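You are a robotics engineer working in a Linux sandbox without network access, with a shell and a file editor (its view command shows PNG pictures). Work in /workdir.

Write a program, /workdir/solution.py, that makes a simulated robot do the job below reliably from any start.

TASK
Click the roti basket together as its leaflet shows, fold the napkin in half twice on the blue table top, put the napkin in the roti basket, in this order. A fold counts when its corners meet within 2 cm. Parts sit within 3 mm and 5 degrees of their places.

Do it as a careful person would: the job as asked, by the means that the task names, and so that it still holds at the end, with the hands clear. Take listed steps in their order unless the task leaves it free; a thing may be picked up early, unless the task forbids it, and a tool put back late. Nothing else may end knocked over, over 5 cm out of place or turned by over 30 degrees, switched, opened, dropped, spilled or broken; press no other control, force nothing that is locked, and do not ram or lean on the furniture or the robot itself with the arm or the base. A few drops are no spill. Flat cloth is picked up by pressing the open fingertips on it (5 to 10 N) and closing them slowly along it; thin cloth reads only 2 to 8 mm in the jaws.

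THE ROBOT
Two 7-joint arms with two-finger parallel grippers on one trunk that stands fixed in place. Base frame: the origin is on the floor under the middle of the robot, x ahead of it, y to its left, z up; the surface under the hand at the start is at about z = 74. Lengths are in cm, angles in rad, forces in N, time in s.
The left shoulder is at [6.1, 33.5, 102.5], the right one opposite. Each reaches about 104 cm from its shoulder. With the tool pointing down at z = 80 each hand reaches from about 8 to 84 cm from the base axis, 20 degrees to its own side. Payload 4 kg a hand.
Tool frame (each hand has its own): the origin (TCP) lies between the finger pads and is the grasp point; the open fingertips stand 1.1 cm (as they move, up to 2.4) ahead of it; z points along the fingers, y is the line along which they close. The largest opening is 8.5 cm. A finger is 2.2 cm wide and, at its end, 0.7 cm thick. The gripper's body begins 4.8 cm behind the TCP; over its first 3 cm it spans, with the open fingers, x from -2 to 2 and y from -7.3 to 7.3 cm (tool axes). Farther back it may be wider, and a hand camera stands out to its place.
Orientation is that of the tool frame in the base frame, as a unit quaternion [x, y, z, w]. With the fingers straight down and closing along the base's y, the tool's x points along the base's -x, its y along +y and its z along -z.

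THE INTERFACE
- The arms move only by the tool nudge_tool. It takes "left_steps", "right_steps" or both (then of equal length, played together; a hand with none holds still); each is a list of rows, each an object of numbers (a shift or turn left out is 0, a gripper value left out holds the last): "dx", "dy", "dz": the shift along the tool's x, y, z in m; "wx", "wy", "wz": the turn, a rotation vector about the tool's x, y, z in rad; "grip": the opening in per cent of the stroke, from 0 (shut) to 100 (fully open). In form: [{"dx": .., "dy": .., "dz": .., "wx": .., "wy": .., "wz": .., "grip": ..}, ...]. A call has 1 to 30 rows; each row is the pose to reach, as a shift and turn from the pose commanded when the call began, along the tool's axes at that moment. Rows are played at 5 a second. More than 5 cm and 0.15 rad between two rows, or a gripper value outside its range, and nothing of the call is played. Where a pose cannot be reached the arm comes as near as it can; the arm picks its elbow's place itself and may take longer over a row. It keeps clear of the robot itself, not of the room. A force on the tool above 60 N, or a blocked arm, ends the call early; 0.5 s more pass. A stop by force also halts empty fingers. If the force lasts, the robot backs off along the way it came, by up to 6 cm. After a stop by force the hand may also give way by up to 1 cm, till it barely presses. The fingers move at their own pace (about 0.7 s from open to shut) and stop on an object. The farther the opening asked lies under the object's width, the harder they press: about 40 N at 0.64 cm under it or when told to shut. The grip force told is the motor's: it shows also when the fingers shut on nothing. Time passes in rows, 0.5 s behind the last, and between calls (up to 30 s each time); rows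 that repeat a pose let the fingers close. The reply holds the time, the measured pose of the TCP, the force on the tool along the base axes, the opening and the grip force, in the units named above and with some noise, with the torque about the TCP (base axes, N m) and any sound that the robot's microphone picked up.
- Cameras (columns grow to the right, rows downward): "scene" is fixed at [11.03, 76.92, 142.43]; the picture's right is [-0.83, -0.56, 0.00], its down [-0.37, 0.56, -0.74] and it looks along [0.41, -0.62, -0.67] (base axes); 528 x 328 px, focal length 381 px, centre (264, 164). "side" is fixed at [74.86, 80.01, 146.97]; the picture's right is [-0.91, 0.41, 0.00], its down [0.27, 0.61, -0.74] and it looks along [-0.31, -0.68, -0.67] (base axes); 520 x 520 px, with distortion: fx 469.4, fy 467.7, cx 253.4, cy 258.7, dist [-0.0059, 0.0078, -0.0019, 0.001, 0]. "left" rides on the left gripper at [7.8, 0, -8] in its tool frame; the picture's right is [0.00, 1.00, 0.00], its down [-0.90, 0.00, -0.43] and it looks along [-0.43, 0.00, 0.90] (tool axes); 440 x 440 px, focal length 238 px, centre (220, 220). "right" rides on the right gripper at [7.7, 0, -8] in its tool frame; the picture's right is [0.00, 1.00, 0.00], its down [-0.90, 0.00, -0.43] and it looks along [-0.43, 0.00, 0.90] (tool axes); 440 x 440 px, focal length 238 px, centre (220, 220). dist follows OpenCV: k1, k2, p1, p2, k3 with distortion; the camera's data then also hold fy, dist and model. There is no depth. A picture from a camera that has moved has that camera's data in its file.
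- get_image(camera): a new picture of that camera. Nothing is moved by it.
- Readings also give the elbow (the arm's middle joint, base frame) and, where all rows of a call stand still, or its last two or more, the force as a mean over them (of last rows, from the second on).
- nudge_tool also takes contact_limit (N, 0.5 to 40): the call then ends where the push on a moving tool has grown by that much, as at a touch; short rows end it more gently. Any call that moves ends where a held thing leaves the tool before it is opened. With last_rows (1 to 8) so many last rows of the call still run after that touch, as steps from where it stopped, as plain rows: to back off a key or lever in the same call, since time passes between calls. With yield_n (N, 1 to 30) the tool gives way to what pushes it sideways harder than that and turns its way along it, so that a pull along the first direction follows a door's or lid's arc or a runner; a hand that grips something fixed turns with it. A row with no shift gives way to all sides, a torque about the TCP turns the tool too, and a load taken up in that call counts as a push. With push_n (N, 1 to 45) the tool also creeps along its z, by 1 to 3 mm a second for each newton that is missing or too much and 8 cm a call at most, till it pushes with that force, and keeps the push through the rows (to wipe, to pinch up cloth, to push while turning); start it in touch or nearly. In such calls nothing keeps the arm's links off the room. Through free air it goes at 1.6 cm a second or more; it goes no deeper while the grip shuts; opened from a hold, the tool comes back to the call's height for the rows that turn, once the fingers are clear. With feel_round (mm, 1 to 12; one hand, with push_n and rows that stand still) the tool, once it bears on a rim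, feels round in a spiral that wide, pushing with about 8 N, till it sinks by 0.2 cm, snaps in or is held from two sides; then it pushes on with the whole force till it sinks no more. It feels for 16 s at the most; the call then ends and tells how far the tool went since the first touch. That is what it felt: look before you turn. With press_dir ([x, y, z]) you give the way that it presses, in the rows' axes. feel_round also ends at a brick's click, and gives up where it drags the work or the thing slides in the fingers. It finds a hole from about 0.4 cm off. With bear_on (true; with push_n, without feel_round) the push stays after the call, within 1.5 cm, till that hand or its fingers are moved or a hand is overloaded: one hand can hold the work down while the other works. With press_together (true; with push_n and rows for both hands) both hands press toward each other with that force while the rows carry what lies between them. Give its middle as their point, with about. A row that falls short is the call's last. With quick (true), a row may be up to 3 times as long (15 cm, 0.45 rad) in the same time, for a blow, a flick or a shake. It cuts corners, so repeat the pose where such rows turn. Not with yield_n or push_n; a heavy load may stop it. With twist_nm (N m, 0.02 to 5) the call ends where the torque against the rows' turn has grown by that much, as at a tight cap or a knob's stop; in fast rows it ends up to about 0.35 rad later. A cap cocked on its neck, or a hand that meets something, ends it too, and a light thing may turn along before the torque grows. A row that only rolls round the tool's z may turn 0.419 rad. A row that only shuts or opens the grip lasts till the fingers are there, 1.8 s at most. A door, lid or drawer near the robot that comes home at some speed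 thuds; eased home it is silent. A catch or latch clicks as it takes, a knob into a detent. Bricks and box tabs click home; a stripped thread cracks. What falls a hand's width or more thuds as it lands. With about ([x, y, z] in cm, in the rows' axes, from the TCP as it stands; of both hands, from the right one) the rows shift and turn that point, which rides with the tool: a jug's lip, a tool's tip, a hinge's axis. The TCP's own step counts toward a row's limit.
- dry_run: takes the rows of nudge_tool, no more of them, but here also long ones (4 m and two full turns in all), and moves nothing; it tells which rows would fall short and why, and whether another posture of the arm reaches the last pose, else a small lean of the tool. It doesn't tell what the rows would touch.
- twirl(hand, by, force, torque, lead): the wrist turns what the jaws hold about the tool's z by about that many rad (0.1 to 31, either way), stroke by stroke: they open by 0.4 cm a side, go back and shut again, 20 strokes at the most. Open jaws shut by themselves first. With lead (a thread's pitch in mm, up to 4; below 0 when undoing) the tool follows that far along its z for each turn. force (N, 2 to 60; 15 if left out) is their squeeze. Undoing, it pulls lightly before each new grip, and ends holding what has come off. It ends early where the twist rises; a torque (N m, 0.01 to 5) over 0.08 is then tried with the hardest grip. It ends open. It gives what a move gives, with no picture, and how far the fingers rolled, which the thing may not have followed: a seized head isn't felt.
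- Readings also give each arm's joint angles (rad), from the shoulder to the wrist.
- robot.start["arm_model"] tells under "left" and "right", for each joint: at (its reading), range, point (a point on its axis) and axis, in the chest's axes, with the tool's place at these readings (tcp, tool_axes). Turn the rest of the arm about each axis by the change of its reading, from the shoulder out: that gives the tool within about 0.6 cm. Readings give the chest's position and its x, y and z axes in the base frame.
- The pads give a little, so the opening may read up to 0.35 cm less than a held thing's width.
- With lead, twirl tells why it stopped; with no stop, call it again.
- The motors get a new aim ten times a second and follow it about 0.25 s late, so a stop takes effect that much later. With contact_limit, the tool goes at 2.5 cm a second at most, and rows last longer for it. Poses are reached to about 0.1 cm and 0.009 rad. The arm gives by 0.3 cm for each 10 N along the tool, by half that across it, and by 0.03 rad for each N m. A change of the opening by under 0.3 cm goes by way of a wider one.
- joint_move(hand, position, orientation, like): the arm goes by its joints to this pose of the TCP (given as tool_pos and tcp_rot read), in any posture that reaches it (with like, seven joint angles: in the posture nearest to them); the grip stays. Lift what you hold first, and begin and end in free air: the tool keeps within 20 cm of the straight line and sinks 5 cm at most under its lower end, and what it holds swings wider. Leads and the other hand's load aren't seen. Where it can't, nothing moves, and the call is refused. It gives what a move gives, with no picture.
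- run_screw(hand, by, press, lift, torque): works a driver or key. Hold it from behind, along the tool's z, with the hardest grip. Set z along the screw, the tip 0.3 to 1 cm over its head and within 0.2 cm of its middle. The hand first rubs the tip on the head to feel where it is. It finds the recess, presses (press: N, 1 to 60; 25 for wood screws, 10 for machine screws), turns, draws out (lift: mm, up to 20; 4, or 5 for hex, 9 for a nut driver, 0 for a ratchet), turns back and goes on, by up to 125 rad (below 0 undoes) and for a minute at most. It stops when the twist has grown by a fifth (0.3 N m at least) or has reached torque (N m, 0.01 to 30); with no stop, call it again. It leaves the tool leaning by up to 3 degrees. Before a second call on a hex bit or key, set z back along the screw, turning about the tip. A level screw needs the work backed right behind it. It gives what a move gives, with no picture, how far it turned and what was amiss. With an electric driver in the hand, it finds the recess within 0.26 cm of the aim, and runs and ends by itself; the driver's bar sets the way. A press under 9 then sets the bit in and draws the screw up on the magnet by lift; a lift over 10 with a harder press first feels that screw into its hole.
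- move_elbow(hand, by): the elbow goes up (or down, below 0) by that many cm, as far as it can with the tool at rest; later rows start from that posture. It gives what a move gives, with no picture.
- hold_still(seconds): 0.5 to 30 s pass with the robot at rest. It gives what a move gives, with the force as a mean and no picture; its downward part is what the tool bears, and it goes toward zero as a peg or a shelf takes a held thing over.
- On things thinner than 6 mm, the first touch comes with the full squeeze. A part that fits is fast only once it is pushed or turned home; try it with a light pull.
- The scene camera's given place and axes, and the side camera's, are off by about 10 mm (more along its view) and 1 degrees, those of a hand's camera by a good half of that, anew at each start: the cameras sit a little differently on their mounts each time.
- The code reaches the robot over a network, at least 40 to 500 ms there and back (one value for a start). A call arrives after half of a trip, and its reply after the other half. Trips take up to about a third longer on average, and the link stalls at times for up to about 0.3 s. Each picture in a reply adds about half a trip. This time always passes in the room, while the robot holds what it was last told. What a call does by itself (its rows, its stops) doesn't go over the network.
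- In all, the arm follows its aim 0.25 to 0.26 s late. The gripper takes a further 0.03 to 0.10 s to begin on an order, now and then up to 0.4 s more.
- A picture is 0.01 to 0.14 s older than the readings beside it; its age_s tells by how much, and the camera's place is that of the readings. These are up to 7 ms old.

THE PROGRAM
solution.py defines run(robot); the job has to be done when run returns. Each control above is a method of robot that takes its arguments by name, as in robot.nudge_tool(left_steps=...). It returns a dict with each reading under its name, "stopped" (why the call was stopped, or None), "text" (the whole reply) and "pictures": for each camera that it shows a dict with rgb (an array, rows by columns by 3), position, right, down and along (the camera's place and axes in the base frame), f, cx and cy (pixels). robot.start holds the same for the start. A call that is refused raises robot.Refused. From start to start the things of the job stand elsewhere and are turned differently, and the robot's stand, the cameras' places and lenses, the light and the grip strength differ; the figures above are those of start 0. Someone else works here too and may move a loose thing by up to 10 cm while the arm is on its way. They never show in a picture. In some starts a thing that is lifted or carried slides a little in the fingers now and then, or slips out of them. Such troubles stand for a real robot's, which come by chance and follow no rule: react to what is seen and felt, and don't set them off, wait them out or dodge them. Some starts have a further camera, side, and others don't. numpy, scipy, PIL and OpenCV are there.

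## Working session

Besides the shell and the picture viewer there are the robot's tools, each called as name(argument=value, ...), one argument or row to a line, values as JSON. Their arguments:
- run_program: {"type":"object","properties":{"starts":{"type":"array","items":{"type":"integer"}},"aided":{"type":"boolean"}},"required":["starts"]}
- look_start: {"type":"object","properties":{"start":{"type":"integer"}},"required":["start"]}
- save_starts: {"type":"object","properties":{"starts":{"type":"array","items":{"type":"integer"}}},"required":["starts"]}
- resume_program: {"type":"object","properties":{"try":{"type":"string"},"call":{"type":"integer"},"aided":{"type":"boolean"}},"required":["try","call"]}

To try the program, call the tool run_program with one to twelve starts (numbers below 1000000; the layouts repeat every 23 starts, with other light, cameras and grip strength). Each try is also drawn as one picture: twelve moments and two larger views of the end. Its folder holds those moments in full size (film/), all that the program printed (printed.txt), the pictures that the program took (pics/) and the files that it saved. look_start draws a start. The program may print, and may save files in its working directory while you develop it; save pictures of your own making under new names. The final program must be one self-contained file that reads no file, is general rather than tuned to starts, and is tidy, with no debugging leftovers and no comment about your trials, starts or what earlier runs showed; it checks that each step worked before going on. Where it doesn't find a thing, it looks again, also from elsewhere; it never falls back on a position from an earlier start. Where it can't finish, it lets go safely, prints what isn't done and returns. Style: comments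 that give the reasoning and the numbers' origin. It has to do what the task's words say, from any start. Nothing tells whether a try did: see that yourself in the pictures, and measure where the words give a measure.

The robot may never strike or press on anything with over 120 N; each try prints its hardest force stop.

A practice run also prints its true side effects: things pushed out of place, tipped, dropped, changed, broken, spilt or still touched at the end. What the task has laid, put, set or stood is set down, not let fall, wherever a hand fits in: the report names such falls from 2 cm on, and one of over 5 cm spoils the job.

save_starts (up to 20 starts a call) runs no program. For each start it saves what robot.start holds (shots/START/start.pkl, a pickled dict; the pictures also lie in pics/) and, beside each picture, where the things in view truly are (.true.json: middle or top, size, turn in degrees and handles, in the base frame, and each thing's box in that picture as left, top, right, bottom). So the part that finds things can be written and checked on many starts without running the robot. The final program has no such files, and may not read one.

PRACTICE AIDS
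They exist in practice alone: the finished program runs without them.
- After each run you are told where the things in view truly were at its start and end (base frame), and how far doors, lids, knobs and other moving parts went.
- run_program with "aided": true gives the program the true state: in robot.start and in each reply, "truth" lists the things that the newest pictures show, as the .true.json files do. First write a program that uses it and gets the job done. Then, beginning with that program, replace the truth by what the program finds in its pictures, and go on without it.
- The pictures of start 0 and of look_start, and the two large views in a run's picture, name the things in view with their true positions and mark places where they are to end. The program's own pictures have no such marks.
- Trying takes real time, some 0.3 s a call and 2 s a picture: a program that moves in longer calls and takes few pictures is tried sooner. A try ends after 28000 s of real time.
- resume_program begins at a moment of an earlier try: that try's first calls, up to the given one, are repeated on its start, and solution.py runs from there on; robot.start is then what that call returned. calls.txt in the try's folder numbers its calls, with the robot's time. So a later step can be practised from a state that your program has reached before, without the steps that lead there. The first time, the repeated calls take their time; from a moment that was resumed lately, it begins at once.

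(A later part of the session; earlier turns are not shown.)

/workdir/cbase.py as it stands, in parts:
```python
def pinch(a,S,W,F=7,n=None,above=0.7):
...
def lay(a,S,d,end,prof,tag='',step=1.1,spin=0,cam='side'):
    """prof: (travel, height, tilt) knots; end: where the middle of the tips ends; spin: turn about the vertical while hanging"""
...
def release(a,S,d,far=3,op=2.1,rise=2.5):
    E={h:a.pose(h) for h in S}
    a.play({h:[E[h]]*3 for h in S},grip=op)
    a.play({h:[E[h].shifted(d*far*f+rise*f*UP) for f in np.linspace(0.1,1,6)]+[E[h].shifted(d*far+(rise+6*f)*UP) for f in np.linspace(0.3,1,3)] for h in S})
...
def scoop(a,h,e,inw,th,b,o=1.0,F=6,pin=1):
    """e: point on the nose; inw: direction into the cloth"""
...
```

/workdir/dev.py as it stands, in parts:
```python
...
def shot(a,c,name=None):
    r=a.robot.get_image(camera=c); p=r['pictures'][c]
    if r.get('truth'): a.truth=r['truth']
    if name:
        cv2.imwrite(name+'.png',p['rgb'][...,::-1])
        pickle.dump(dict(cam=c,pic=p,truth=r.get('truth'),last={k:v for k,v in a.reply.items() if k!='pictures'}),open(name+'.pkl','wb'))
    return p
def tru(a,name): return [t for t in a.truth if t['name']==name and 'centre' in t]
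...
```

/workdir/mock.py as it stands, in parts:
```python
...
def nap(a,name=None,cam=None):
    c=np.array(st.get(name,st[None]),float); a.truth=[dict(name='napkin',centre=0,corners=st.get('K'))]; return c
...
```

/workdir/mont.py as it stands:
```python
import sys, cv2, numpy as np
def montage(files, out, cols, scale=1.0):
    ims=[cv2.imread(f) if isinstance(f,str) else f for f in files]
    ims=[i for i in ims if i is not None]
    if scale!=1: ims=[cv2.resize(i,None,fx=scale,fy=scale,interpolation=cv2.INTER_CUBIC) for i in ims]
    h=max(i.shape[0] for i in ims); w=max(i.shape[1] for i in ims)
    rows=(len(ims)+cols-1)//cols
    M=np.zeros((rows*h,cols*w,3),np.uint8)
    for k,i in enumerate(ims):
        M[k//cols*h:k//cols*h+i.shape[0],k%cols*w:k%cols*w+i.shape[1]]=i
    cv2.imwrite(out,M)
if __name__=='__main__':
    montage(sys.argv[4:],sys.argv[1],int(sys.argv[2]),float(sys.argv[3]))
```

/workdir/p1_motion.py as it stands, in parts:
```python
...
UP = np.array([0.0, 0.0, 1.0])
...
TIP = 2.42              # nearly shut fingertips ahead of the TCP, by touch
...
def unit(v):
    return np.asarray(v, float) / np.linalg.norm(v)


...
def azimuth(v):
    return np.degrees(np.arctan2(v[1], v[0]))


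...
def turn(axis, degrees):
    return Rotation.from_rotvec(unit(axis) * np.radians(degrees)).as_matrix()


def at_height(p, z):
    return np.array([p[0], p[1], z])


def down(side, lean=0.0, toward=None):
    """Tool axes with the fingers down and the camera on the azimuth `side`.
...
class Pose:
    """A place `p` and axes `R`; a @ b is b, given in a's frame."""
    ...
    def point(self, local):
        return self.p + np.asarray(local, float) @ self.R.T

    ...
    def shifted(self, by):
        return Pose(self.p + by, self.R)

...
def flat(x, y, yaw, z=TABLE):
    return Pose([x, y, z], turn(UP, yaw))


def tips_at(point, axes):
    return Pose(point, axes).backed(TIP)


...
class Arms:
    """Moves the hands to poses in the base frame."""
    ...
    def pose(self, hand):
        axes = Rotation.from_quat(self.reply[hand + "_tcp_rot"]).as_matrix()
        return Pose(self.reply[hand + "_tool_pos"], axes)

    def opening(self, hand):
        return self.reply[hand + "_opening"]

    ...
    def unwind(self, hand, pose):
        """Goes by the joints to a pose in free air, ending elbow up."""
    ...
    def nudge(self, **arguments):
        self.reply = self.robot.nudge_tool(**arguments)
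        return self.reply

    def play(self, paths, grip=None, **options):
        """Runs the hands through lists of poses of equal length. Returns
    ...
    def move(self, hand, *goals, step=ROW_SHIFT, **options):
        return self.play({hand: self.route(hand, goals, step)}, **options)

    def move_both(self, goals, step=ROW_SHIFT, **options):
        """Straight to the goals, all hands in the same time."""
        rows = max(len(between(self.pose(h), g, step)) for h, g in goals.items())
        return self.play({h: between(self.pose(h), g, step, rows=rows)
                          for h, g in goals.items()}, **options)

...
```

View /workdir/start0/pics/000_side.png

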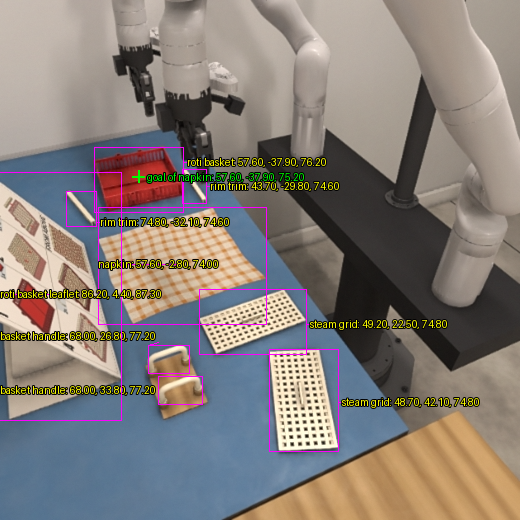

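```bash
cd /workdir && python mont.py v/a.png 4 1 runs/029*/f2.png && ls runs/029_start5 && cat tab.py && python tab.py | head -60
```

```text
a0.pkl
a0.png
calls.txt
f1.pkl
f1.png
f2.pkl
f2.png
f3.pkl
f3.png
f3r.pkl
f3r.png
film
film.png
laid3.pkl
laid3.png
log.txt
over.pkl
over.png
pics
pin3.pkl
pin3.png
pr.pkl
pr.png
printed.txt
rim3.pkl
rim3.png
solution.py
import json,pickle,glob
for s in range(23):
    d=pickle.load(open(f'shots/{s}/start.pkl','rb'))
    T={}
    for f in glob.glob(f'shots/{s}/pics/*.true.json'):
        for t in json.load(open(f))['things']:
            T[(t['name'],tuple(t.get('centre',t.get('top'))))]=t
    print('==',s,list(d['pictures']),d['left_tool_pos'],d['right_tool_pos'], d['chest position'])
    o=[]
    for k in sorted(T):
        t=T[k]
        if t['name']=='napkin': o.append(f"nap {t['corners']}")
        elif t['name']=='roti basket' and 'top' in t: continue
        else: o.append(f"{t['name'].split()[-1]} {k[1][0]},{k[1][1]} y{t['yaw']:.0f}"+(f" z{k[1][2]} sz{t['size']}" if s<3 or t['name'].startswith('blue') else ''))
    print('  ',' | '.join(o))
== 0 ['scene', 'right', 'left', 'side'] [53.79, 7.67, 103.68] [53.16, -33.28, 98.73] [0.0, 0.0, 102.49]
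   handle 68.0,26.8 y-90 z77.2 sz[1.4, 7.8, 5.5] | handle 68.0,33.8 y-90 z77.2 sz[1.4, 7.8, 5.5] | top 70.0,-6.7 y-90 z74.0 sz[121.5, 68.0] | nap [[41.2, 12.2, 74.1], [42.6, -18.0, 74.1], [73.0, -17.3, 74.2], [71.6, 13.0, 74.1]] | trim 43.7,-29.8 y-89 z74.6 sz[17.0, 1.2, 1.3] | trim 74.8,-32.1 y-77 z74.6 sz[17.0, 1.2, 1.3] | basket 57.6,-37.9 y-93 z76.2 sz[23.4, 20.8, 4.5] | leaflet 86.2,4.4 y-90 z87.3 sz[42.0, 19.3, 26.5] | grid 48.7,42.1 y159 z74.8 sz[9.5, 19.5, 1.7] | grid 49.2,22.5 y91 z74.8 sz[9.5, 19.5, 1.7]
== 1 ['scene', 'right', 'left', 'side'] [37.58, -2.3, 99.38] [41.65, -49.5, 109.11] [-0.0, 0.01, 102.47]
   handle 68.0,16.8 y-90 z77.2 sz[1.4, 7.8, 5.5] | handle 68.0,23.8 y-90 z77.2 sz[1.4, 7.8, 5.5] | top 70.0,-16.7 y-90 z74.0 sz[121.5, 68.0] | nap [[47.5, 1.4, 74.1], [49.2, -28.7, 74.1], [78.6, -27.5, 75.8], [77.8, 2.4, 74.2]] | trim 38.9,-45.9 y-111 z74.6 sz[17.0, 1.2, 1.3] | trim 77.6,-49.4 y145 z74.6 sz[17.0, 1.2, 1.3] | basket 55.7,-45.5 y-86 z76.2 sz[23.4, 20.8, 4.5] | grid 48.8,29.5 y-136 z74.8 sz[9.5, 19.5, 1.7] | grid 56.5,8.5 y-94 z74.8 sz[9.5, 19.5, 1.7]
== 2 ['scene', 'right', 'left', 'side'] [44.72, 10.65, 106.06] [44.91, -30.63, 106.63] [-0.0, 0.0, 102.46]
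   handle 68.0,26.8 y-90 z77.2 sz[1.4, 7.8, 5.5] | handle 68.0,33.8 y-90 z77.2 sz[1.4, 7.8, 5.5] | top 70.0,-6.7 y-90 z74.0 sz[121.5, 68.0] | nap [[39.9, 16.9, 74.9], [41.4, -13.2, 74.1], [71.7, -12.3, 74.2], [70.2, 17.9, 74.1]] | trim 40.6,-25.5 y-97 z74.6 sz[17.0, 1.2, 1.3] | trim 85.8,-35.1 y-177 z74.6 sz[17.0, 1.2, 1.3] | basket 55.9,-33.5 y85 z76.2 sz[23.4, 20.8, 4.5] | grid 48.7,18.9 y-91 z74.8 sz[9.5, 19.5, 1.7] | grid 49.5,39.0 y68 z74.8 sz[9.5, 19.5, 1.7]
== 3 ['scene', 'right', 'left', 'side'] [43.05, 16.14, 107.01] [49.89, -21.57, 103.32] [0.0, 0.01, 102.47]
   handle 73.0,36.8 y-90 | handle 73.0,43.8 y-90 | top 75.0,3.3 y-90 z74.0 sz[121.5, 68.0] | nap [[46.2, 22.2, 74.1], [47.6, -8.0, 74.1], [78.0, -7.3, 74.2], [76.6, 23.0, 74.1]] | trim 45.1,-14.4 y-97 | trim 82.1,-18.1 y-76 | basket 63.3,-31.2 y-106 | grid 50.6,54.0 y153 | grid 55.1,31.2 y95
== 4 ['scene', 'right', 'left', 'side'] [54.34, 1.06, 108.45] [47.9, -49.34, 107.54] [0.01, -0.0, 102.47]
   handle 63.0,21.8 y-90 | handle 63.0,28.7 y-90 | top 65.0,-11.7 y-90 z74.0 sz[121.5, 68.0] | nap [[36.3, 7.2, 74.1], [37.6, -23.1, 74.1], [68.0, -22.3, 74.2], [66.6, 7.9, 74.1]] | trim 36.3,-37.0 y87 | trim 66.6,-32.6 y-75 | basket 50.1,-39.2 y-90 | leaflet 86.1,-7.0 y-94 | grid 45.3,33.1 y93 | grid 46.2,17.3 y-70
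== 5 ['scene', 'right', 'left', 'side'] [50.0, 21.33, 100.75] [48.93, -23.67, 99.66] [0.02, -0.0, 102.48]
   handle 63.0,36.8 y-90 | handle 63.0,43.8 y-90 | top 65.0,3.3 y-90 z74.0 sz[121.5, 68.0] | nap [[36.2, 22.2, 74.1], [37.6, -8.0, 74.1], [68.0, -7.3, 74.2], [66.6, 23.0, 74.1]] | trim 33.7,-25.5 y-94 | trim 73.1,-18.4 y63 | basket 50.5,-26.1 y-97 | leaflet 83.1,13.9 y-92 | grid 44.1,32.6 y-93 | grid 46.0,51.4 y115
== 6 ['scene', 'right', 'left', 'side'] [43.21, 15.67, 107.84] [50.86, -19.14, 99.83] [0.01, 0.01, 102.47]
   handle 73.0,36.8 y-90 | handle 73.0,43.7 y-90 | top 75.0,3.3 y-90 z74.0 sz[121.5, 68.0] | nap [[50.6, 20.5, 74.1], [51.7, -9.7, 74.1], [82.0, -9.3, 74.2], [81.0, 20.9, 74.1]] | trim 47.2,-29.8 y-109 | trim 78.6,-22.8 y103 | basket 63.1,-21.2 y-89 | grid 52.8,29.9 y-79 | grid 57.0,48.5 y-105
== 7 ['scene', 'right', 'left', 'side'] [44.79, 10.31, 105.59] [54.54, -30.98, 99.33] [-0.0, 0.01, 102.5]
   handle 68.0,26.8 y-90 | handle 68.0,33.8 y-90 | top 70.0,-6.7 y-90 z74.0 sz[121.5, 68.0] | nap [[38.1, -19.5, 74.1], [68.4, -21.2, 74.2], [69.5, 9.0, 74.1], [39.2, 10.7, 74.1]] | trim 39.8,-30.0 y-91 | trim 87.3,-27.1 y-20 | basket 56.0,-37.8 y-85 | grid 48.1,22.2 y-60 | grid 48.1,43.8 y41
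== 8 ['scene', 'right', 'left', 'side'] [54.08, 5.32, 107.66] [47.58, -40.81, 106.95] [0.0, -0.01, 102.5]
   handle 68.0,26.8 y-90 | handle 68.0,33.7 y-90 | top 70.0,-6.7 y-90 z74.0 sz[121.5, 68.0] | nap [[39.5, 8.2, 74.1], [41.7, -22.0, 74.1], [72.0, -20.4, 74.2], [69.8, 9.8, 74.1]] | trim 39.8,-34.9 y95 | trim 81.1,-35.7 y75 | basket 55.3,-37.9 y-90 | leaflet 87.4,-4.2 y-87 | grid 46.5,36.4 y-9 | grid 51.8,19.1 y-90
== 9 ['scene', 'right', 'left', 'side'] [47.03, 56.67, 104.41] [46.35, -28.39, 108.01] [-0.02, -0.0, 102.49]
   handle 73.0,21.8 y-90 | handle 73.0,28.8 y-90 | top 75.0,-11.7 y-90 z74.0 sz[121.5, 68.0] | nap [[46.3, 7.2, 74.1], [47.6, -23.0, 74.1], [78.0, -22.3, 74.2], [76.6, 8.0, 74.1]] | trim 45.9,-37.3 y-79 | trim 81.3,-12.4 y81 | basket 65.6,-40.2 y-69 | grid 55.5,14.2 y-90 | grid 56.9,32.6 y-33
== 10 ['scene', 'right', 'left', 'side'] [45.81, 4.16, 99.6] [42.92, -38.67, 108.99] [0.0, -0.0, 102.47]
   handle 58.0,26.8 y-90 | handle 58.0,33.8 y-90 | top 60.0,-6.7 y-90 z74.0 sz[121.5, 68.0] | nap [[31.2, 12.2, 74.1], [32.6, -18.0, 74.1], [63.0, -17.3, 74.2], [61.6, 13.0, 74.1]] | trim 29.6,-37.1 y109 | trim 64.4,-38.9 y78 | basket 48.5,-32.1 y89 | leaflet 76.1,-2.8 y-90 | grid 37.8,23.8 y72 | grid 41.8,43.4 y-140
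== 11 ['scene', 'right', 'left', 'side'] [54.3, -1.47, 106.58] [50.28, -47.77, 106.9] [-0.0, 0.0, 102.51]
   handle 68.0,16.8 y-90 | handle 68.0,23.8 y-90 | top 70.0,-16.7 y-90 z74.0 sz[121.5, 68.0] | nap [[40.1, 3.9, 74.1], [42.9, -26.2, 74.1], [73.1, -24.0, 74.2], [70.4, 6.2, 74.1]] | trim 40.4,-42.8 y113 | trim 77.5,-39.5 y-149 | basket 56.5,-42.2 y-90 | leaflet 89.7,-9.7 y-95 | grid 47.5,33.9 y103 | grid 50.4,16.7 y-67
== 12 ['scene', 'right', 'left', 'side'] [53.73, 7.98, 99.82] [48.51, -36.52, 101.43] [-0.01, -0.01, 102.48]
   handle 63.0,21.8 y-90 | handle 63.0,28.8 y-90 | top 65.0,-11.7 y-90 z74.0 sz[121.5, 68.0] | nap [[36.3, 7.2, 74.1], [37.6, -23.0, 74.1], [68.0, -22.3, 74.2], [66.6, 8.0, 74.1]] | trim 32.2,-18.4 y-92 | trim 73.0,-46.6 y46 | basket 46.4,-38.0 y-88 | leaflet 83.7,-14.1 y-101 | grid 44.6,21.8 y-89 | grid 47.0,40.4 y30
== 13 ['scene', 'right', 'left', 'side'] [37.54, 2.54, 102.81] [50.93, -37.1, 106.0] [-0.0, 0.01, 102.48]
   handle 73.0,16.8 y-90 | handle 73.0,23.8 y-90 | top 75.0,-16.7 y-90 z74.0 sz[121.5, 68.0] | nap [[46.3, 2.2, 74.1], [47.6, -28.0, 74.1], [78.0, -27.3, 74.2], [76.6, 3.0, 74.1]] | trim 44.2,-43.7 y-81 | trim 85.9,-35.1 y-85 | basket 61.6,-43.2 y-90 | grid 53.5,12.7 y65 | grid 59.5,35.1 y-88
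== 14 ['scene', 'right', 'left', 'side'] [37.37, 4.39, 102.2] [44.05, -31.82, 107.35] [-0.01, 0.0, 102.48]
   handle 68.0,26.8 y-90 | handle 68.0,33.8 y-90 | top 70.0,-6.7 y-90 z74.0 sz[121.5, 68.0] | nap [[41.2, 12.2, 74.1], [42.6, -18.0, 74.1], [73.0, -17.3, 74.2], [71.6, 13.0, 74.1]] | trim 40.0,-38.3 y99 | trim 76.6,-38.0 y167 | basket 54.9,-37.8 y-91 | grid 44.6,41.9 y164 | grid 49.6,18.0 y-91
== 15 ['scene', 'right', 'left', 'side'] [37.49, 3.04, 105.59] [55.52, -50.8, 98.82] [-0.02, -0.01, 102.49]
   handle 63.0,26.8 y-90 | handle 63.0,33.8 y-90 | top 65.0,-6.7 y-90 z74.0 sz[121.5, 68.0] | nap [[36.4, 14.0, 74.1], [37.8, -16.2, 74.1], [68.2, -15.4, 74.2], [66.8, 14.8, 74.1]] | trim 34.3,-39.1 y-83 | trim 68.8,-33.6 y103 | basket 49.7,-37.9 y80 | grid 42.2,23.5 y-92 | grid 53.6,42.8 y76
== 16 ['scene', 'right', 'left', 'side'] [37.55, 2.4, 102.28] [51.2, -41.52, 106.23] [-0.0, -0.02, 102.47]
   handle 68.0,26.8 y-90 | handle 68.0,33.8 y-90 | top 70.0,-6.7 y-90 z74.0 sz[121.5, 68.0] | nap [[37.5, -15.9, 74.1], [67.6, -19.1, 74.2], [70.2, 11.0, 74.1], [40.0, 14.2, 74.1]] | trim 42.8,-43.3 y87 | trim 85.1,-36.2 y-23 | basket 56.0,-35.2 y-90 | grid 49.5,22.1 y-84 | grid 51.3,41.0 y-135
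== 17 ['scene', 'right', 'left', 'side'] [54.3, 2.04, 107.9] [43.24, -40.43, 101.65] [-0.0, 0.02, 102.48]
   handle 73.0,21.8 y-90 | handle 73.0,28.8 y-90 | top 75.0,-11.7 y-90 z74.0 sz[121.5, 68.0] | nap [[46.3, 7.2, 74.1], [47.6, -23.0, 74.1], [78.0, -22.3, 74.2], [76.6, 8.0, 74.1]] | trim 47.6,-39.9 y-76 | trim 85.8,-35.4 y163 | basket 62.8,-40.4 y-89 | grid 52.7,16.9 y87 | grid 52.9,37.1 y21
== 18 ['scene', 'right', 'left', 'side'] [54.35, 1.03, 108.04] [47.2, -49.8, 106.19] [0.01, 0.01, 102.48]
   handle 58.0,21.8 y-90 | handle 58.0,28.7 y-90 | top 60.0,-11.7 y-90 z74.0 sz[121.5, 68.0] | nap [[31.3, 7.2, 74.1], [32.6, -23.1, 74.1], [63.0, -22.3, 74.2], [61.6, 7.9, 74.1]] | trim 31.9,-39.0 y79 | trim 69.2,-44.2 y-96 | basket 49.6,-45.3 y-8 | leaflet 80.6,-5.7 y-87 | grid 38.7,33.2 y-67 | grid 56.3,13.6 y91
== 19 ['scene', 'right', 'left', 'side'] [45.68, 5.34, 99.52] [49.9, -38.0, 102.01] [-0.02, 0.01, 102.47]
   handle 68.0,21.8 y-90 | handle 68.0,28.7 y-90 | top 70.0,-11.7 y-90 z74.0 sz[121.5, 68.0] | nap [[41.3, 7.2, 74.1], [42.6, -23.1, 74.1], [73.0, -22.3, 74.2], [71.6, 7.9, 74.1]] | trim 42.7,-36.6 y-90 | trim 58.7,-25.5 y-7 | basket 57.4,-40.6 y-91 | leaflet 85.8,-3.3 y-96 | grid 47.0,16.4 y-97 | grid 53.0,35.0 y16
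== 20 ['scene', 'right', 'left', 'side'] [45.52, 6.68, 105.31] [50.99, -33.45, 99.66] [0.0, 0.01, 102.48]
   handle 58.0,31.8 y-90 | handle 58.0,38.8 y-90 | top 60.0,-1.7 y-90 z74.0 sz[121.5, 68.0] | nap [[31.2, 17.2, 74.1], [32.6, -13.0, 74.1], [63.0, -12.3, 74.2], [61.6, 18.0, 74.1]] | trim 34.5,-16.3 y13 | trim 71.0,-29.8 y99 | basket 46.3,-36.4 y-83 | leaflet 81.3,2.7 y-86 | grid 37.8,41.6 y-80 | grid 38.9,26.3 y-77
== 21 ['scene', 'right', 'left', 'side'] [54.31, -2.29, 107.65] [51.25, -53.88, 99.32] [0.01, 0.01, 102.48]
   handle 58.0,21.8 y-90 | handle 58.0,28.7 y-90 | top 60.0,-11.7 y-90 z74.0 sz[121.5, 68.0] | nap [[31.3, 7.2, 74.1], [32.6, -23.1, 74.1], [63.0, -22.3, 74.2], [61.6, 7.9, 74.1]] | trim 47.2,-26.7 y14 | trim 70.2,-35.1 y82 | basket 48.2,-51.9 y-73 | leaflet 77.5,-2.1 y-84 | grid 40.3,17.0 y-109 | grid 42.9,38.0 y-151
== 22 ['scene', 'right', 'left', 'side'] [53.94, 6.58, 106.79] [49.2, -38.86, 104.16] [-0.01, 0.02, 102.48]
   handle 68.0,26.8 y-90 | handle 68.0,33.7 y-90 | top 70.0,-6.7 y-90 z74.0 sz[121.5, 68.0] | nap [[41.3, 12.2, 74.1], [42.6, -18.1, 74.1], [73.0, -17.3, 74.2], [71.6, 12.9, 74.1]] | trim 40.9,-34.6 y-104 | trim 83.6,-35.8 y53 | basket 57.1,-36.4 y-94 | leaflet 91.2,-1.8 y-87 | grid 48.4,40.1 y75 | grid 51.9,24.3 y79
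```

```bash
cd /workdir && cat > c14.py <<'EOF'
def main(robot,k):
    a=Arms(robot); h,g='right','left'
    O=np.array([39,8,74.]); W=4.2; ins=(3,1.5)[k//2%2]; V=k//4; end=(172,176)[k%2]
    a.unwind('left',Pose([48,24,92],down(60))); a.unwind('right',Pose([48,-12,92],down(-60)))
    A,B,C,D=nap(a)
    ml,mr=(A+D)/2,(B+C)/2; u=unit(at_height(ml-mr,0)); yaw=azimuth(u); d=np.cross(UP,u)
    S={'left':tips_at(ml-ins*u,down(yaw)),'right':tips_at(mr+ins*u,down(yaw+180))}
    a.move_both({h:S[h].shifted(5*UP) for h in S},grip=W)
    pinch(a,S,W,n=12); a.nudge(left_steps=[{}]*2,right_steps=[{}]*2)
    lay(a,S,d,O,[(0,17,0),(21,0.6,0)]); release(a,[g],d)
    a.move(g,Pose([42,44,94],down(80))); c1=nap(a,'f1')
    R0=S[h].R; r=np.linalg.norm(ml-mr)/2-ins
    def at(t,z): return tips_at(O+turn(UP,t)@(-u)*(np.sqrt(r*r-max(0,z-1.6)**2))+z*UP,turn(UP,t)@R0)
    def go(*K,n=6): a.play({h:[at(*(np.array(k0)+f*(np.array(k1)-k0))) for k0,k1 in zip(K,K[1:]) for f in np.linspace(0,1,2+int(max(abs(k1[0]-k0[0])/n,abs(k1[1]-k0[1])/(n/4))))[1:]]})
    E=(end,1.6); CONE=[(0,0.7),(15,4),(45,6),(135,6),(162,4),E]
    go(*CONE); c2=nap(a,'a0'); print('RES',0,ins,end,k,*c1.ravel(),*c2.ravel())
    M=at(*E).point([0,0,TIP]); R=at(*E).R
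    T=lambda s,z,t=0,w=0:tips_at(at_height(M,74+z)+d*s+w*u,turn(np.cross(UP,-d),-t)@R)
    a.move(h,T(0,1.6),T(0,1.6),grip=1.5); a.move(h,T(0.5,3),T(1,6),step=0.8)
    a.move(h,T(-1,5),grip=0); a.move(h,T(-0.5,2.5),T(1.3,1.0),step=0.6); a.nudge(right_steps=[{}]*8,push_n=3)
    P=a.pose(h); a.play({h:[P.shifted(d*f) for f in np.linspace(0.2,1.2,6)]},push_n=2)
    a.move(h,a.pose(h).shifted(6*UP),step=1.5); c4=nap(a,'pr'); print('RES',1,ins,end,k,*c2.ravel(),*c4.ravel())
    a.move(h,Pose(O-d*2+22*UP,down(0))); shot(a,h,'over')
    K=np.array(tru(a,'napkin')[0]['corners']); nose=np.sort((K-O)@u)[:2].mean(); print('K',K.tolist(),nose)
    th=(12,12,25)[V]; b=(4.5,3,3)[V]
    P=scoop(a,h,O-d*5.5+nose*u,u,th,b); op=a.opening(h); c5=nap(a,'pin3'); print('RES',2,V,op,k,*c4.ravel(),*c5.ravel())
    Bk=flat(50.5,-26.1,-97); H=7; T=lambda s,z,th:tips_at(Bk.point([s,0,z]),down(-7,th,83))
    a.move(h,P.shifted(3*UP-2*u),T(-18,H-1,th),T(-12,H,th),step=1.2)
    a.move(h,T(-4,H-0.5,th/2),T(2,5,0),T(6,2.5,0),step=1.2); c5=nap(a,'laid3')
    a.move(h,T(6,2.5,0),T(6,2.5,0),grip=2.5); a.move(h,T(6,5,0),T(6,12,0),step=1); c6=nap(a,'f3'); shot(a,h,'f3r')
    print('RES',3,V,op,k,*c5.ravel(),*c6.ravel())
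    a.move(h,T(7.5,7,0),grip=0); a.move(h,T(7.5,3.5,0),T(4.5,2.0,0),T(3.0,1.8,0),T(3,8,0),step=0.6); c7=nap(a,'f4')
    print('RES',4,V,op,k,*c6.ravel(),*c7.ravel())
EOF
cat p1_motion.py dev.py cbase.py c14.py > solution.py; python mock.py 5 0 "{None:[[36.2,22.2,74],[37.6,-8,74],[68,-7.3,74],[66.6,23,74]],'K':[[36,8,74],[52,8,74],[52,23,74],[36,23,74]]}" | grep -v RES
```

```text
K [[36, 8, 74], [52, 8, 74], [52, 23, 74], [36, 23, 74]] -0.23115752945465567
```

run_program(
  starts=[5,28,51,74,97,120,143,166,189,212,235,258],
  aided=true,
)

```text
start 5: the program ran to its end; ended at 111 s after 46 calls; force stops 0; side effects: none; picture: runs/030_start5/film.png
truly, at the start (base frame, cm): roti basket middle [50.5, -26.1, 76.2], turned -97.0 degrees; steam grid middle [44.1, 32.6, 74.8], turned -93.0 degrees; steam grid middle [46.0, 51.4, 74.8], turned 115.0 degrees; basket handle middle [63.0, 43.8, 77.2], turned -90.0 degrees; rim trim middle [33.7, -25.5, 74.6], turned -94.0 degrees; basket handle middle [63.0, 36.8, 77.2], turned -90.0 degrees; rim trim middle [73.1, -18.4, 74.6], turned 63.0 degrees; napkin middle [52.6, 7.2, 74.0], its own corners [[36.2, 22.2, 74.1], [37.6, -8.0, 74.1], [68.0, -7.3, 74.2], [66.6, 23.0, 74.1]], 100% lying open; blue table top top [65.0, 3.3, 74.0], turned -90.0 degrees; roti basket top [50.5, -26.1, 75.2], turned -97.0 degrees; roti basket leaflet middle [83.1, 13.9, 87.3], turned -92.0 degrees
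truly, at the end (base frame, cm): roti basket middle [50.5, -26.1, 76.2], turned -97.0 degrees; steam grid middle [44.1, 32.6, 74.8], turned -93.0 degrees; steam grid middle [46.0, 51.4, 74.8], turned 115.0 degrees; basket handle middle [63.0, 43.8, 77.2], turned -90.0 degrees; rim trim middle [33.7, -25.5, 74.6], turned -94.0 degrees; basket handle middle [63.0, 36.8, 77.2], turned -90.0 degrees; rim trim middle [73.1, -18.4, 74.6], turned 63.0 degrees; napkin middle [50.4, -28.2, 75.0], its own corners [[59.1, -21.0, 74.5], [58.5, -23.8, 75.1], [58.4, -22.4, 74.7], [58.1, -21.9, 74.6]], 27% lying open; blue table top top [65.0, 3.3, 74.0], turned -90.0 degrees; roti basket top [50.5, -26.1, 75.2], turned -97.0 degrees

start 28: the program ran to its end; ended at 114 s after 46 calls; force stops 0; side effects: none; picture: runs/030_start28/film.png
truly, at the start (base frame, cm): roti basket middle [50.5, -26.1, 76.2], turned -97.0 degrees; steam grid middle [44.1, 32.6, 74.8], turned -93.0 degrees; steam grid middle [46.0, 51.4, 74.8], turned 115.0 degrees; basket handle middle [63.0, 43.8, 77.2], turned -90.0 degrees; rim trim middle [33.7, -25.5, 74.6], turned -94.0 degrees; basket handle middle [63.0, 36.8, 77.2], turned -90.0 degrees; rim trim middle [73.1, -18.4, 74.6], turned 63.0 degrees; napkin middle [52.6, 7.2, 74.0], its own corners [[36.2, 22.2, 74.1], [37.6, -8.0, 74.1], [68.0, -7.3, 74.2], [66.6, 23.0, 74.1]], 100% lying open; blue table top top [65.0, 3.3, 74.0], turned -90.0 degrees; roti basket top [50.5, -26.1, 75.2], turned -97.0 degrees
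truly, at the end (base frame, cm): roti basket middle [50.5, -26.1, 76.2], turned -97.0 degrees; steam grid middle [44.1, 32.6, 74.8], turned -93.0 degrees; steam grid middle [46.0, 51.4, 74.8], turned 115.0 degrees; basket handle middle [63.0, 43.8, 77.2], turned -90.0 degrees; rim trim middle [33.7, -25.5, 74.6], turned -94.0 degrees; basket handle middle [63.0, 36.8, 77.2], turned -90.0 degrees; rim trim middle [73.1, -18.4, 74.6], turned 63.0 degrees; napkin middle [50.2, -28.0, 75.0], its own corners [[58.6, -20.6, 74.5], [58.2, -23.4, 75.0], [58.1, -21.9, 74.6], [57.8, -21.5, 74.6]], 27% lying open; blue table top top [65.0, 3.3, 74.0], turned -90.0 degrees; roti basket top [50.5, -26.1, 75.2], turned -97.0 degrees

start 51: the program ran to its end; ended at 108 s after 46 calls; force stops 0; side effects: none; picture: runs/030_start51/film.png
truly, at the start (base frame, cm): roti basket middle [50.4, -26.1, 76.2], turned -97.0 degrees; steam grid middle [44.1, 32.6, 74.8], turned -93.0 degrees; steam grid middle [46.0, 51.3, 74.8], turned 115.0 degrees; basket handle middle [63.0, 43.7, 77.2], turned -90.0 degrees; rim trim middle [33.7, -25.5, 74.6], turned -94.0 degrees; basket handle middle [63.0, 36.8, 77.2], turned -90.0 degrees; rim trim middle [73.1, -18.4, 74.6], turned 63.0 degrees; napkin middle [52.6, 7.2, 74.0], its own corners [[36.3, 22.2, 74.1], [37.6, -8.1, 74.1], [68.0, -7.3, 74.2], [66.6, 22.9, 74.1]], 100% lying open; blue table top top [65.0, 3.3, 74.0], turned -90.0 degrees; roti basket top [50.4, -26.1, 75.2], turned -97.0 degrees; roti basket leaflet middle [83.1, 13.9, 87.3], turned -92.0 degrees
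truly, at the end (base frame, cm): roti basket middle [50.4, -26.1, 76.2], turned -97.0 degrees; steam grid middle [44.1, 32.6, 74.8], turned -93.0 degrees; steam grid middle [46.0, 51.3, 74.8], turned 115.0 degrees; basket handle middle [63.0, 43.7, 77.2], turned -90.0 degrees; rim trim middle [33.7, -25.5, 74.6], turned -94.0 degrees; basket handle middle [63.0, 36.8, 77.2], turned -90.0 degrees; rim trim middle [73.1, -18.4, 74.6], turned 63.0 degrees; napkin middle [50.0, -26.6, 75.0], its own corners [[57.2, -18.0, 74.5], [58.6, -22.9, 74.8], [58.3, -21.2, 74.5], [56.6, -18.4, 74.6]], 28% lying open; blue table top top [65.0, 3.3, 74.0], turned -90.0 degrees; roti basket top [50.4, -26.1, 75.2], turned -97.0 degrees

start 74: the program ran to its end; ended at 118 s after 46 calls; force stops 0; side effects: none; picture: runs/030_start74/film.png
truly, at the start (base frame, cm): roti basket middle [50.5, -26.1, 76.2], turned -97.0 degrees; steam grid middle [44.1, 32.6, 74.8], turned -93.0 degrees; steam grid middle [46.0, 51.4, 74.8], turned 115.0 degrees; basket handle middle [63.0, 43.8, 77.2], turned -90.0 degrees; rim trim middle [33.7, -25.5, 74.6], turned -94.0 degrees; basket handle middle [63.0, 36.8, 77.2], turned -90.0 degrees; rim trim middle [73.1, -18.4, 74.6], turned 63.0 degrees; napkin middle [52.6, 7.2, 74.0], its own corners [[36.2, 22.2, 74.1], [37.6, -8.0, 74.1], [68.0, -7.3, 74.2], [66.6, 23.0, 74.1]], 100% lying open; blue table top top [65.0, 3.3, 74.0], turned -90.0 degrees; roti basket top [50.5, -26.1, 75.2], turned -97.0 degrees; roti basket leaflet middle [83.1, 13.9, 87.3], turned -92.0 degrees
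truly, at the end (base frame, cm): roti basket middle [50.5, -26.1, 76.2], turned -97.0 degrees; steam grid middle [44.1, 32.6, 74.8], turned -93.0 degrees; steam grid middle [46.0, 51.4, 74.8], turned 115.0 degrees; basket handle middle [63.0, 43.8, 77.2], turned -90.0 degrees; rim trim middle [33.7, -25.5, 74.6], turned -94.0 degrees; basket handle middle [63.0, 36.8, 77.2], turned -90.0 degrees; rim trim middle [73.1, -18.4, 74.6], turned 63.0 degrees; napkin middle [50.0, -27.8, 75.0], its own corners [[58.8, -20.6, 74.5], [58.1, -23.4, 74.9], [57.9, -21.9, 74.7], [58.0, -21.8, 74.6]], 27% lying open; blue table top top [65.0, 3.3, 74.0], turned -90.0 degrees; roti basket top [50.5, -26.1, 75.2], turned -97.0 degrees

start 97: the program ran to its end; ended at 116 s after 46 calls; force stops 0; side effects: none; picture: runs/030_start97/film.png
truly, at the start (base frame, cm): roti basket middle [50.5, -26.1, 76.2], turned -97.0 degrees; steam grid middle [44.1, 32.6, 74.8], turned -93.0 degrees; steam grid middle [46.0, 51.4, 74.8], turned 115.0 degrees; basket handle middle [63.0, 43.8, 77.2], turned -90.0 degrees; rim trim middle [33.7, -25.5, 74.6], turned -94.0 degrees; basket handle middle [63.0, 36.8, 77.2], turned -90.0 degrees; rim trim middle [73.1, -18.4, 74.6], turned 63.0 degrees; napkin middle [52.6, 7.2, 74.0], its own corners [[36.2, 22.2, 74.1], [37.6, -8.0, 74.1], [68.0, -7.3, 74.2], [66.6, 23.0, 74.1]], 100% lying open; blue table top top [65.0, 3.3, 74.0], turned -90.0 degrees; roti basket top [50.5, -26.1, 75.2], turned -97.0 degrees; roti basket leaflet middle [83.1, 13.9, 87.3], turned -92.0 degrees
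truly, at the end (base frame, cm): roti basket middle [50.5, -26.1, 76.2], turned -97.0 degrees; steam grid middle [44.1, 32.6, 74.8], turned -93.0 degrees; steam grid middle [46.0, 51.4, 74.8], turned 115.0 degrees; basket handle middle [63.0, 43.8, 77.2], turned -90.0 degrees; rim trim middle [33.7, -25.5, 74.6], turned -94.0 degrees; basket handle middle [63.0, 36.8, 77.2], turned -90.0 degrees; rim trim middle [73.1, -18.4, 74.6], turned 63.0 degrees; napkin middle [50.0, -27.8, 75.0], its own corners [[58.0, -19.9, 74.5], [58.3, -23.2, 75.1], [57.9, -21.7, 74.6], [57.3, -21.2, 74.6]], 28% lying open; blue table top top [65.0, 3.3, 74.0], turned -90.0 degrees; roti basket top [50.5, -26.1, 75.2], turned -97.0 degrees

start 120: the program ran to its end; ended at 121 s after 46 calls; force stops 0; side effects: none; picture: runs/030_start120/film.png
truly, at the start (base frame, cm): roti basket middle [50.5, -26.1, 76.2], turned -97.0 degrees; steam grid middle [44.1, 32.6, 74.8], turned -93.0 degrees; steam grid middle [46.0, 51.4, 74.8], turned 115.0 degrees; basket handle middle [63.0, 43.8, 77.2], turned -90.0 degrees; rim trim middle [33.7, -25.5, 74.6], turned -94.0 degrees; basket handle middle [63.0, 36.8, 77.2], turned -90.0 degrees; rim trim middle [73.1, -18.4, 74.6], turned 63.0 degrees; napkin middle [52.6, 7.2, 74.0], its own corners [[36.2, 22.2, 74.1], [37.6, -8.0, 74.1], [68.0, -7.3, 74.2], [66.6, 23.0, 74.1]], 100% lying open; blue table top top [65.0, 3.3, 74.0], turned -90.0 degrees; roti basket top [50.5, -26.1, 75.2], turned -97.0 degrees; roti basket leaflet middle [83.1, 13.9, 87.3], turned -92.0 degrees
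truly, at the end (base frame, cm): roti basket middle [50.5, -26.1, 76.2], turned -97.0 degrees; steam grid middle [44.1, 32.6, 74.8], turned -93.0 degrees; steam grid middle [46.0, 51.4, 74.8], turned 115.0 degrees; basket handle middle [63.0, 43.8, 77.2], turned -90.0 degrees; rim trim middle [33.7, -25.5, 74.6], turned -94.0 degrees; basket handle middle [63.0, 36.8, 77.2], turned -90.0 degrees; rim trim middle [73.1, -18.4, 74.6], turned 63.0 degrees; napkin middle [50.1, -27.9, 75.0], its own corners [[58.8, -20.7, 74.5], [58.0, -23.4, 75.0], [57.8, -21.8, 74.7], [58.2, -21.7, 74.6]], 28% lying open; blue table top top [65.0, 3.3, 74.0], turned -90.0 degrees; roti basket top [50.5, -26.1, 75.2], turned -97.0 degrees

start 143: the program ran to its end; ended at 127 s after 46 calls; force stops 0; side effects: none; picture: runs/030_start143/film.png
truly, at the start (base frame, cm): roti basket middle [50.5, -26.1, 76.2], turned -97.0 degrees; steam grid middle [44.1, 32.6, 74.8], turned -93.0 degrees; steam grid middle [46.0, 51.4, 74.8], turned 115.0 degrees; basket handle middle [63.0, 43.8, 77.2], turned -90.0 degrees; rim trim middle [33.7, -25.5, 74.6], turned -94.0 degrees; basket handle middle [63.0, 36.8, 77.2], turned -90.0 degrees; rim trim middle [73.1, -18.4, 74.6], turned 63.0 degrees; napkin middle [52.6, 7.2, 74.0], its own corners [[36.2, 22.2, 74.1], [37.6, -8.0, 74.1], [68.0, -7.3, 74.2], [66.6, 23.0, 74.1]], 100% lying open; blue table top top [65.0, 3.3, 74.0], turned -90.0 degrees; roti basket top [50.5, -26.1, 75.2], turned -97.0 degrees; roti basket leaflet middle [83.1, 13.9, 87.3], turned -92.0 degrees
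truly, at the end (base frame, cm): roti basket middle [50.5, -26.1, 76.2], turned -97.0 degrees; steam grid middle [44.1, 32.6, 74.8], turned -93.0 degrees; steam grid middle [46.0, 51.4, 74.8], turned 115.0 degrees; basket handle middle [63.0, 43.8, 77.2], turned -90.0 degrees; rim trim middle [33.7, -25.5, 74.6], turned -94.0 degrees; basket handle middle [63.0, 36.8, 77.2], turned -90.0 degrees; rim trim middle [73.1, -18.4, 74.6], turned 63.0 degrees; napkin middle [50.3, -27.9, 75.0], its own corners [[58.9, -21.1, 74.5], [58.5, -23.6, 75.0], [58.5, -22.0, 74.7], [58.1, -21.5, 74.6]], 27% lying open; blue table top top [65.0, 3.3, 74.0], turned -90.0 degrees; roti basket top [50.5, -26.1, 75.2], turned -97.0 degrees

start 166: the program ran to its end; ended at 122 s after 46 calls; force stops 0; side effects: none; picture: runs/030_start166/film.png
truly, at the start (base frame, cm): roti basket middle [50.4, -26.1, 76.2], turned -97.0 degrees; steam grid middle [44.1, 32.6, 74.8], turned -93.0 degrees; steam grid middle [46.0, 51.3, 74.8], turned 115.0 degrees; basket handle middle [63.0, 43.7, 77.2], turned -90.0 degrees; rim trim middle [33.7, -25.5, 74.6], turned -94.0 degrees; basket handle middle [63.0, 36.8, 77.2], turned -90.0 degrees; rim trim middle [73.1, -18.4, 74.6], turned 63.0 degrees; napkin middle [52.6, 7.2, 74.0], its own corners [[36.3, 22.2, 74.1], [37.6, -8.1, 74.1], [68.0, -7.3, 74.2], [66.6, 22.9, 74.1]], 100% lying open; blue table top top [65.0, 3.3, 74.0], turned -90.0 degrees; roti basket top [50.4, -26.1, 75.2], turned -97.0 degrees; roti basket leaflet middle [83.1, 13.9, 87.3], turned -92.0 degrees
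truly, at the end (base frame, cm): roti basket middle [50.4, -26.1, 76.2], turned -97.0 degrees; steam grid middle [44.1, 32.6, 74.8], turned -93.0 degrees; steam grid middle [46.0, 51.3, 74.8], turned 115.0 degrees; basket handle middle [63.0, 43.7, 77.2], turned -90.0 degrees; rim trim middle [33.7, -25.5, 74.6], turned -94.0 degrees; basket handle middle [63.0, 36.8, 77.2], turned -90.0 degrees; rim trim middle [73.1, -18.4, 74.6], turned 63.0 degrees; napkin middle [50.1, -28.0, 75.0], its own corners [[58.9, -20.8, 74.5], [58.2, -23.6, 75.0], [57.8, -22.0, 74.7], [58.1, -22.0, 74.6]], 27% lying open; blue table top top [65.0, 3.3, 74.0], turned -90.0 degrees; roti basket top [50.4, -26.1, 75.2], turned -97.0 degrees

start 189: the program ran to its end; ended at 133 s after 46 calls; force stops 0; side effects: none; picture: runs/030_start189/film.png
truly, at the start (base frame, cm): roti basket middle [50.4, -26.1, 76.2], turned -97.0 degrees; steam grid middle [44.1, 32.6, 74.8], turned -93.0 degrees; steam grid middle [46.0, 51.3, 74.8], turned 115.0 degrees; basket handle middle [63.0, 43.7, 77.2], turned -90.0 degrees; rim trim middle [33.7, -25.5, 74.6], turned -94.0 degrees; basket handle middle [63.0, 36.8, 77.2], turned -90.0 degrees; rim trim middle [73.1, -18.4, 74.6], turned 63.0 degrees; napkin middle [52.6, 7.2, 74.0], its own corners [[36.3, 22.2, 74.1], [37.6, -8.1, 74.1], [68.0, -7.3, 74.2], [66.6, 22.9, 74.1]], 100% lying open; blue table top top [65.0, 3.3, 74.0], turned -90.0 degrees; roti basket top [50.4, -26.1, 75.2], turned -97.0 degrees
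truly, at the end (base frame, cm): roti basket middle [50.4, -26.1, 76.2], turned -97.0 degrees; steam grid middle [44.1, 32.6, 74.8], turned -93.0 degrees; steam grid middle [46.0, 51.3, 74.8], turned 115.0 degrees; basket handle middle [63.0, 43.7, 77.2], turned -90.0 degrees; rim trim middle [33.7, -25.5, 74.6], turned -94.0 degrees; basket handle middle [63.0, 36.8, 77.2], turned -90.0 degrees; rim trim middle [73.1, -18.4, 74.6], turned 63.0 degrees; napkin middle [50.5, -27.7, 75.0], its own corners [[58.7, -19.9, 74.5], [59.6, -25.8, 75.5], [58.9, -22.3, 74.6], [57.8, -20.6, 74.6]], 29% lying open; blue table top top [65.0, 3.3, 74.0], turned -90.0 degrees; roti basket top [50.4, -26.1, 75.2], turned -97.0 degrees

start 212: the program ran to its end; ended at 130 s after 46 calls; force stops 0; side effects: none; picture: runs/030_start212/film.png
truly, at the start (base frame, cm): roti basket middle [50.5, -26.1, 76.2], turned -97.0 degrees; steam grid middle [44.1, 32.6, 74.8], turned -93.0 degrees; steam grid middle [46.0, 51.4, 74.8], turned 115.0 degrees; basket handle middle [63.0, 43.8, 77.2], turned -90.0 degrees; rim trim middle [33.7, -25.5, 74.6], turned -94.0 degrees; basket handle middle [63.0, 36.8, 77.2], turned -90.0 degrees; rim trim middle [73.1, -18.4, 74.6], turned 63.0 degrees; napkin middle [52.6, 7.2, 74.0], its own corners [[36.2, 22.2, 74.1], [37.6, -8.0, 74.1], [68.0, -7.3, 74.2], [66.6, 23.0, 74.1]], 100% lying open; blue table top top [65.0, 3.3, 74.0], turned -90.0 degrees; roti basket top [50.5, -26.1, 75.2], turned -97.0 degrees; roti basket leaflet middle [83.1, 13.9, 87.3], turned -92.0 degrees
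truly, at the end (base frame, cm): roti basket middle [50.5, -26.1, 76.2], turned -97.0 degrees; steam grid middle [44.1, 32.6, 74.8], turned -93.0 degrees; steam grid middle [46.0, 51.4, 74.8], turned 115.0 degrees; basket handle middle [63.0, 43.8, 77.2], turned -90.0 degrees; rim trim middle [33.7, -25.5, 74.6], turned -94.0 degrees; basket handle middle [63.0, 36.8, 77.2], turned -90.0 degrees; rim trim middle [73.1, -18.4, 74.6], turned 63.0 degrees; napkin middle [49.9, -28.3, 75.0], its own corners [[58.1, -20.9, 74.5], [58.1, -23.5, 74.9], [57.6, -21.8, 74.6], [57.1, -21.6, 74.6]], 27% lying open; blue table top top [65.0, 3.3, 74.0], turned -90.0 degrees; roti basket top [50.5, -26.1, 75.2], turned -97.0 degrees

start 235: the program ran to its end; ended at 106 s after 46 calls; force stops 0; side effects: none; picture: runs/030_start235/film.png
truly, at the start (base frame, cm): roti basket middle [50.5, -26.1, 76.2], turned -97.0 degrees; steam grid middle [44.1, 32.6, 74.8], turned -93.0 degrees; steam grid middle [46.0, 51.4, 74.8], turned 115.0 degrees; basket handle middle [63.0, 43.8, 77.2], turned -90.0 degrees; rim trim middle [33.7, -25.5, 74.6], turned -94.0 degrees; basket handle middle [63.0, 36.8, 77.2], turned -90.0 degrees; rim trim middle [73.1, -18.4, 74.6], turned 63.0 degrees; napkin middle [52.6, 7.2, 74.0], its own corners [[36.2, 22.2, 74.1], [37.6, -8.0, 74.1], [68.0, -7.3, 74.2], [66.6, 23.0, 74.1]], 100% lying open; blue table top top [65.0, 3.3, 74.0], turned -90.0 degrees; roti basket top [50.5, -26.1, 75.2], turned -97.0 degrees
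truly, at the end (base frame, cm): roti basket middle [50.5, -26.1, 76.2], turned -97.0 degrees; steam grid middle [44.1, 32.6, 74.8], turned -93.0 degrees; steam grid middle [46.0, 51.4, 74.8], turned 115.0 degrees; basket handle middle [63.0, 43.8, 77.2], turned -90.0 degrees; rim trim middle [33.7, -25.5, 74.6], turned -94.0 degrees; basket handle middle [63.0, 36.8, 77.2], turned -90.0 degrees; rim trim middle [73.1, -18.4, 74.6], turned 63.0 degrees; napkin middle [50.1, -26.8, 75.0], its own corners [[57.9, -19.2, 74.5], [58.0, -22.2, 74.9], [57.7, -20.3, 74.7], [57.4, -19.6, 74.6]], 27% lying open; blue table top top [65.0, 3.3, 74.0], turned -90.0 degrees; roti basket top [50.5, -26.1, 75.2], turned -97.0 degrees

start 258: the program ran to its end; ended at 112 s after 46 calls; force stops 0; side effects: none; picture: runs/030_start258/film.png
truly, at the start (base frame, cm): roti basket middle [50.5, -26.1, 76.2], turned -97.0 degrees; steam grid middle [44.1, 32.6, 74.8], turned -93.0 degrees; steam grid middle [46.0, 51.4, 74.8], turned 115.0 degrees; basket handle middle [63.0, 43.8, 77.2], turned -90.0 degrees; rim trim middle [33.7, -25.5, 74.6], turned -94.0 degrees; basket handle middle [63.0, 36.8, 77.2], turned -90.0 degrees; rim trim middle [73.1, -18.4, 74.6], turned 63.0 degrees; napkin middle [52.6, 7.2, 74.0], its own corners [[36.2, 22.2, 74.1], [37.6, -8.0, 74.1], [68.0, -7.3, 74.2], [66.6, 23.0, 74.1]], 100% lying open; blue table top top [65.0, 3.3, 74.0], turned -90.0 degrees; roti basket top [50.5, -26.1, 75.2], turned -97.0 degrees; roti basket leaflet middle [83.1, 13.9, 87.3], turned -92.0 degrees
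truly, at the end (base frame, cm): roti basket middle [50.5, -26.1, 76.2], turned -97.0 degrees; steam grid middle [44.1, 32.6, 74.8], turned -93.0 degrees; steam grid middle [46.0, 51.4, 74.8], turned 115.0 degrees; basket handle middle [63.0, 43.8, 77.2], turned -90.0 degrees; rim trim middle [33.7, -25.5, 74.6], turned -94.0 degrees; basket handle middle [63.0, 36.8, 77.2], turned -90.0 degrees; rim trim middle [73.1, -18.4, 74.6], turned 63.0 degrees; napkin middle [50.1, -26.5, 75.0], its own corners [[58.9, -19.6, 74.5], [58.2, -22.3, 74.9], [58.1, -20.5, 74.7], [58.0, -19.9, 74.6]], 27% lying open; blue table top top [65.0, 3.3, 74.0], turned -90.0 degrees; roti basket top [50.5, -26.1, 75.2], turned -97.0 degrees
```

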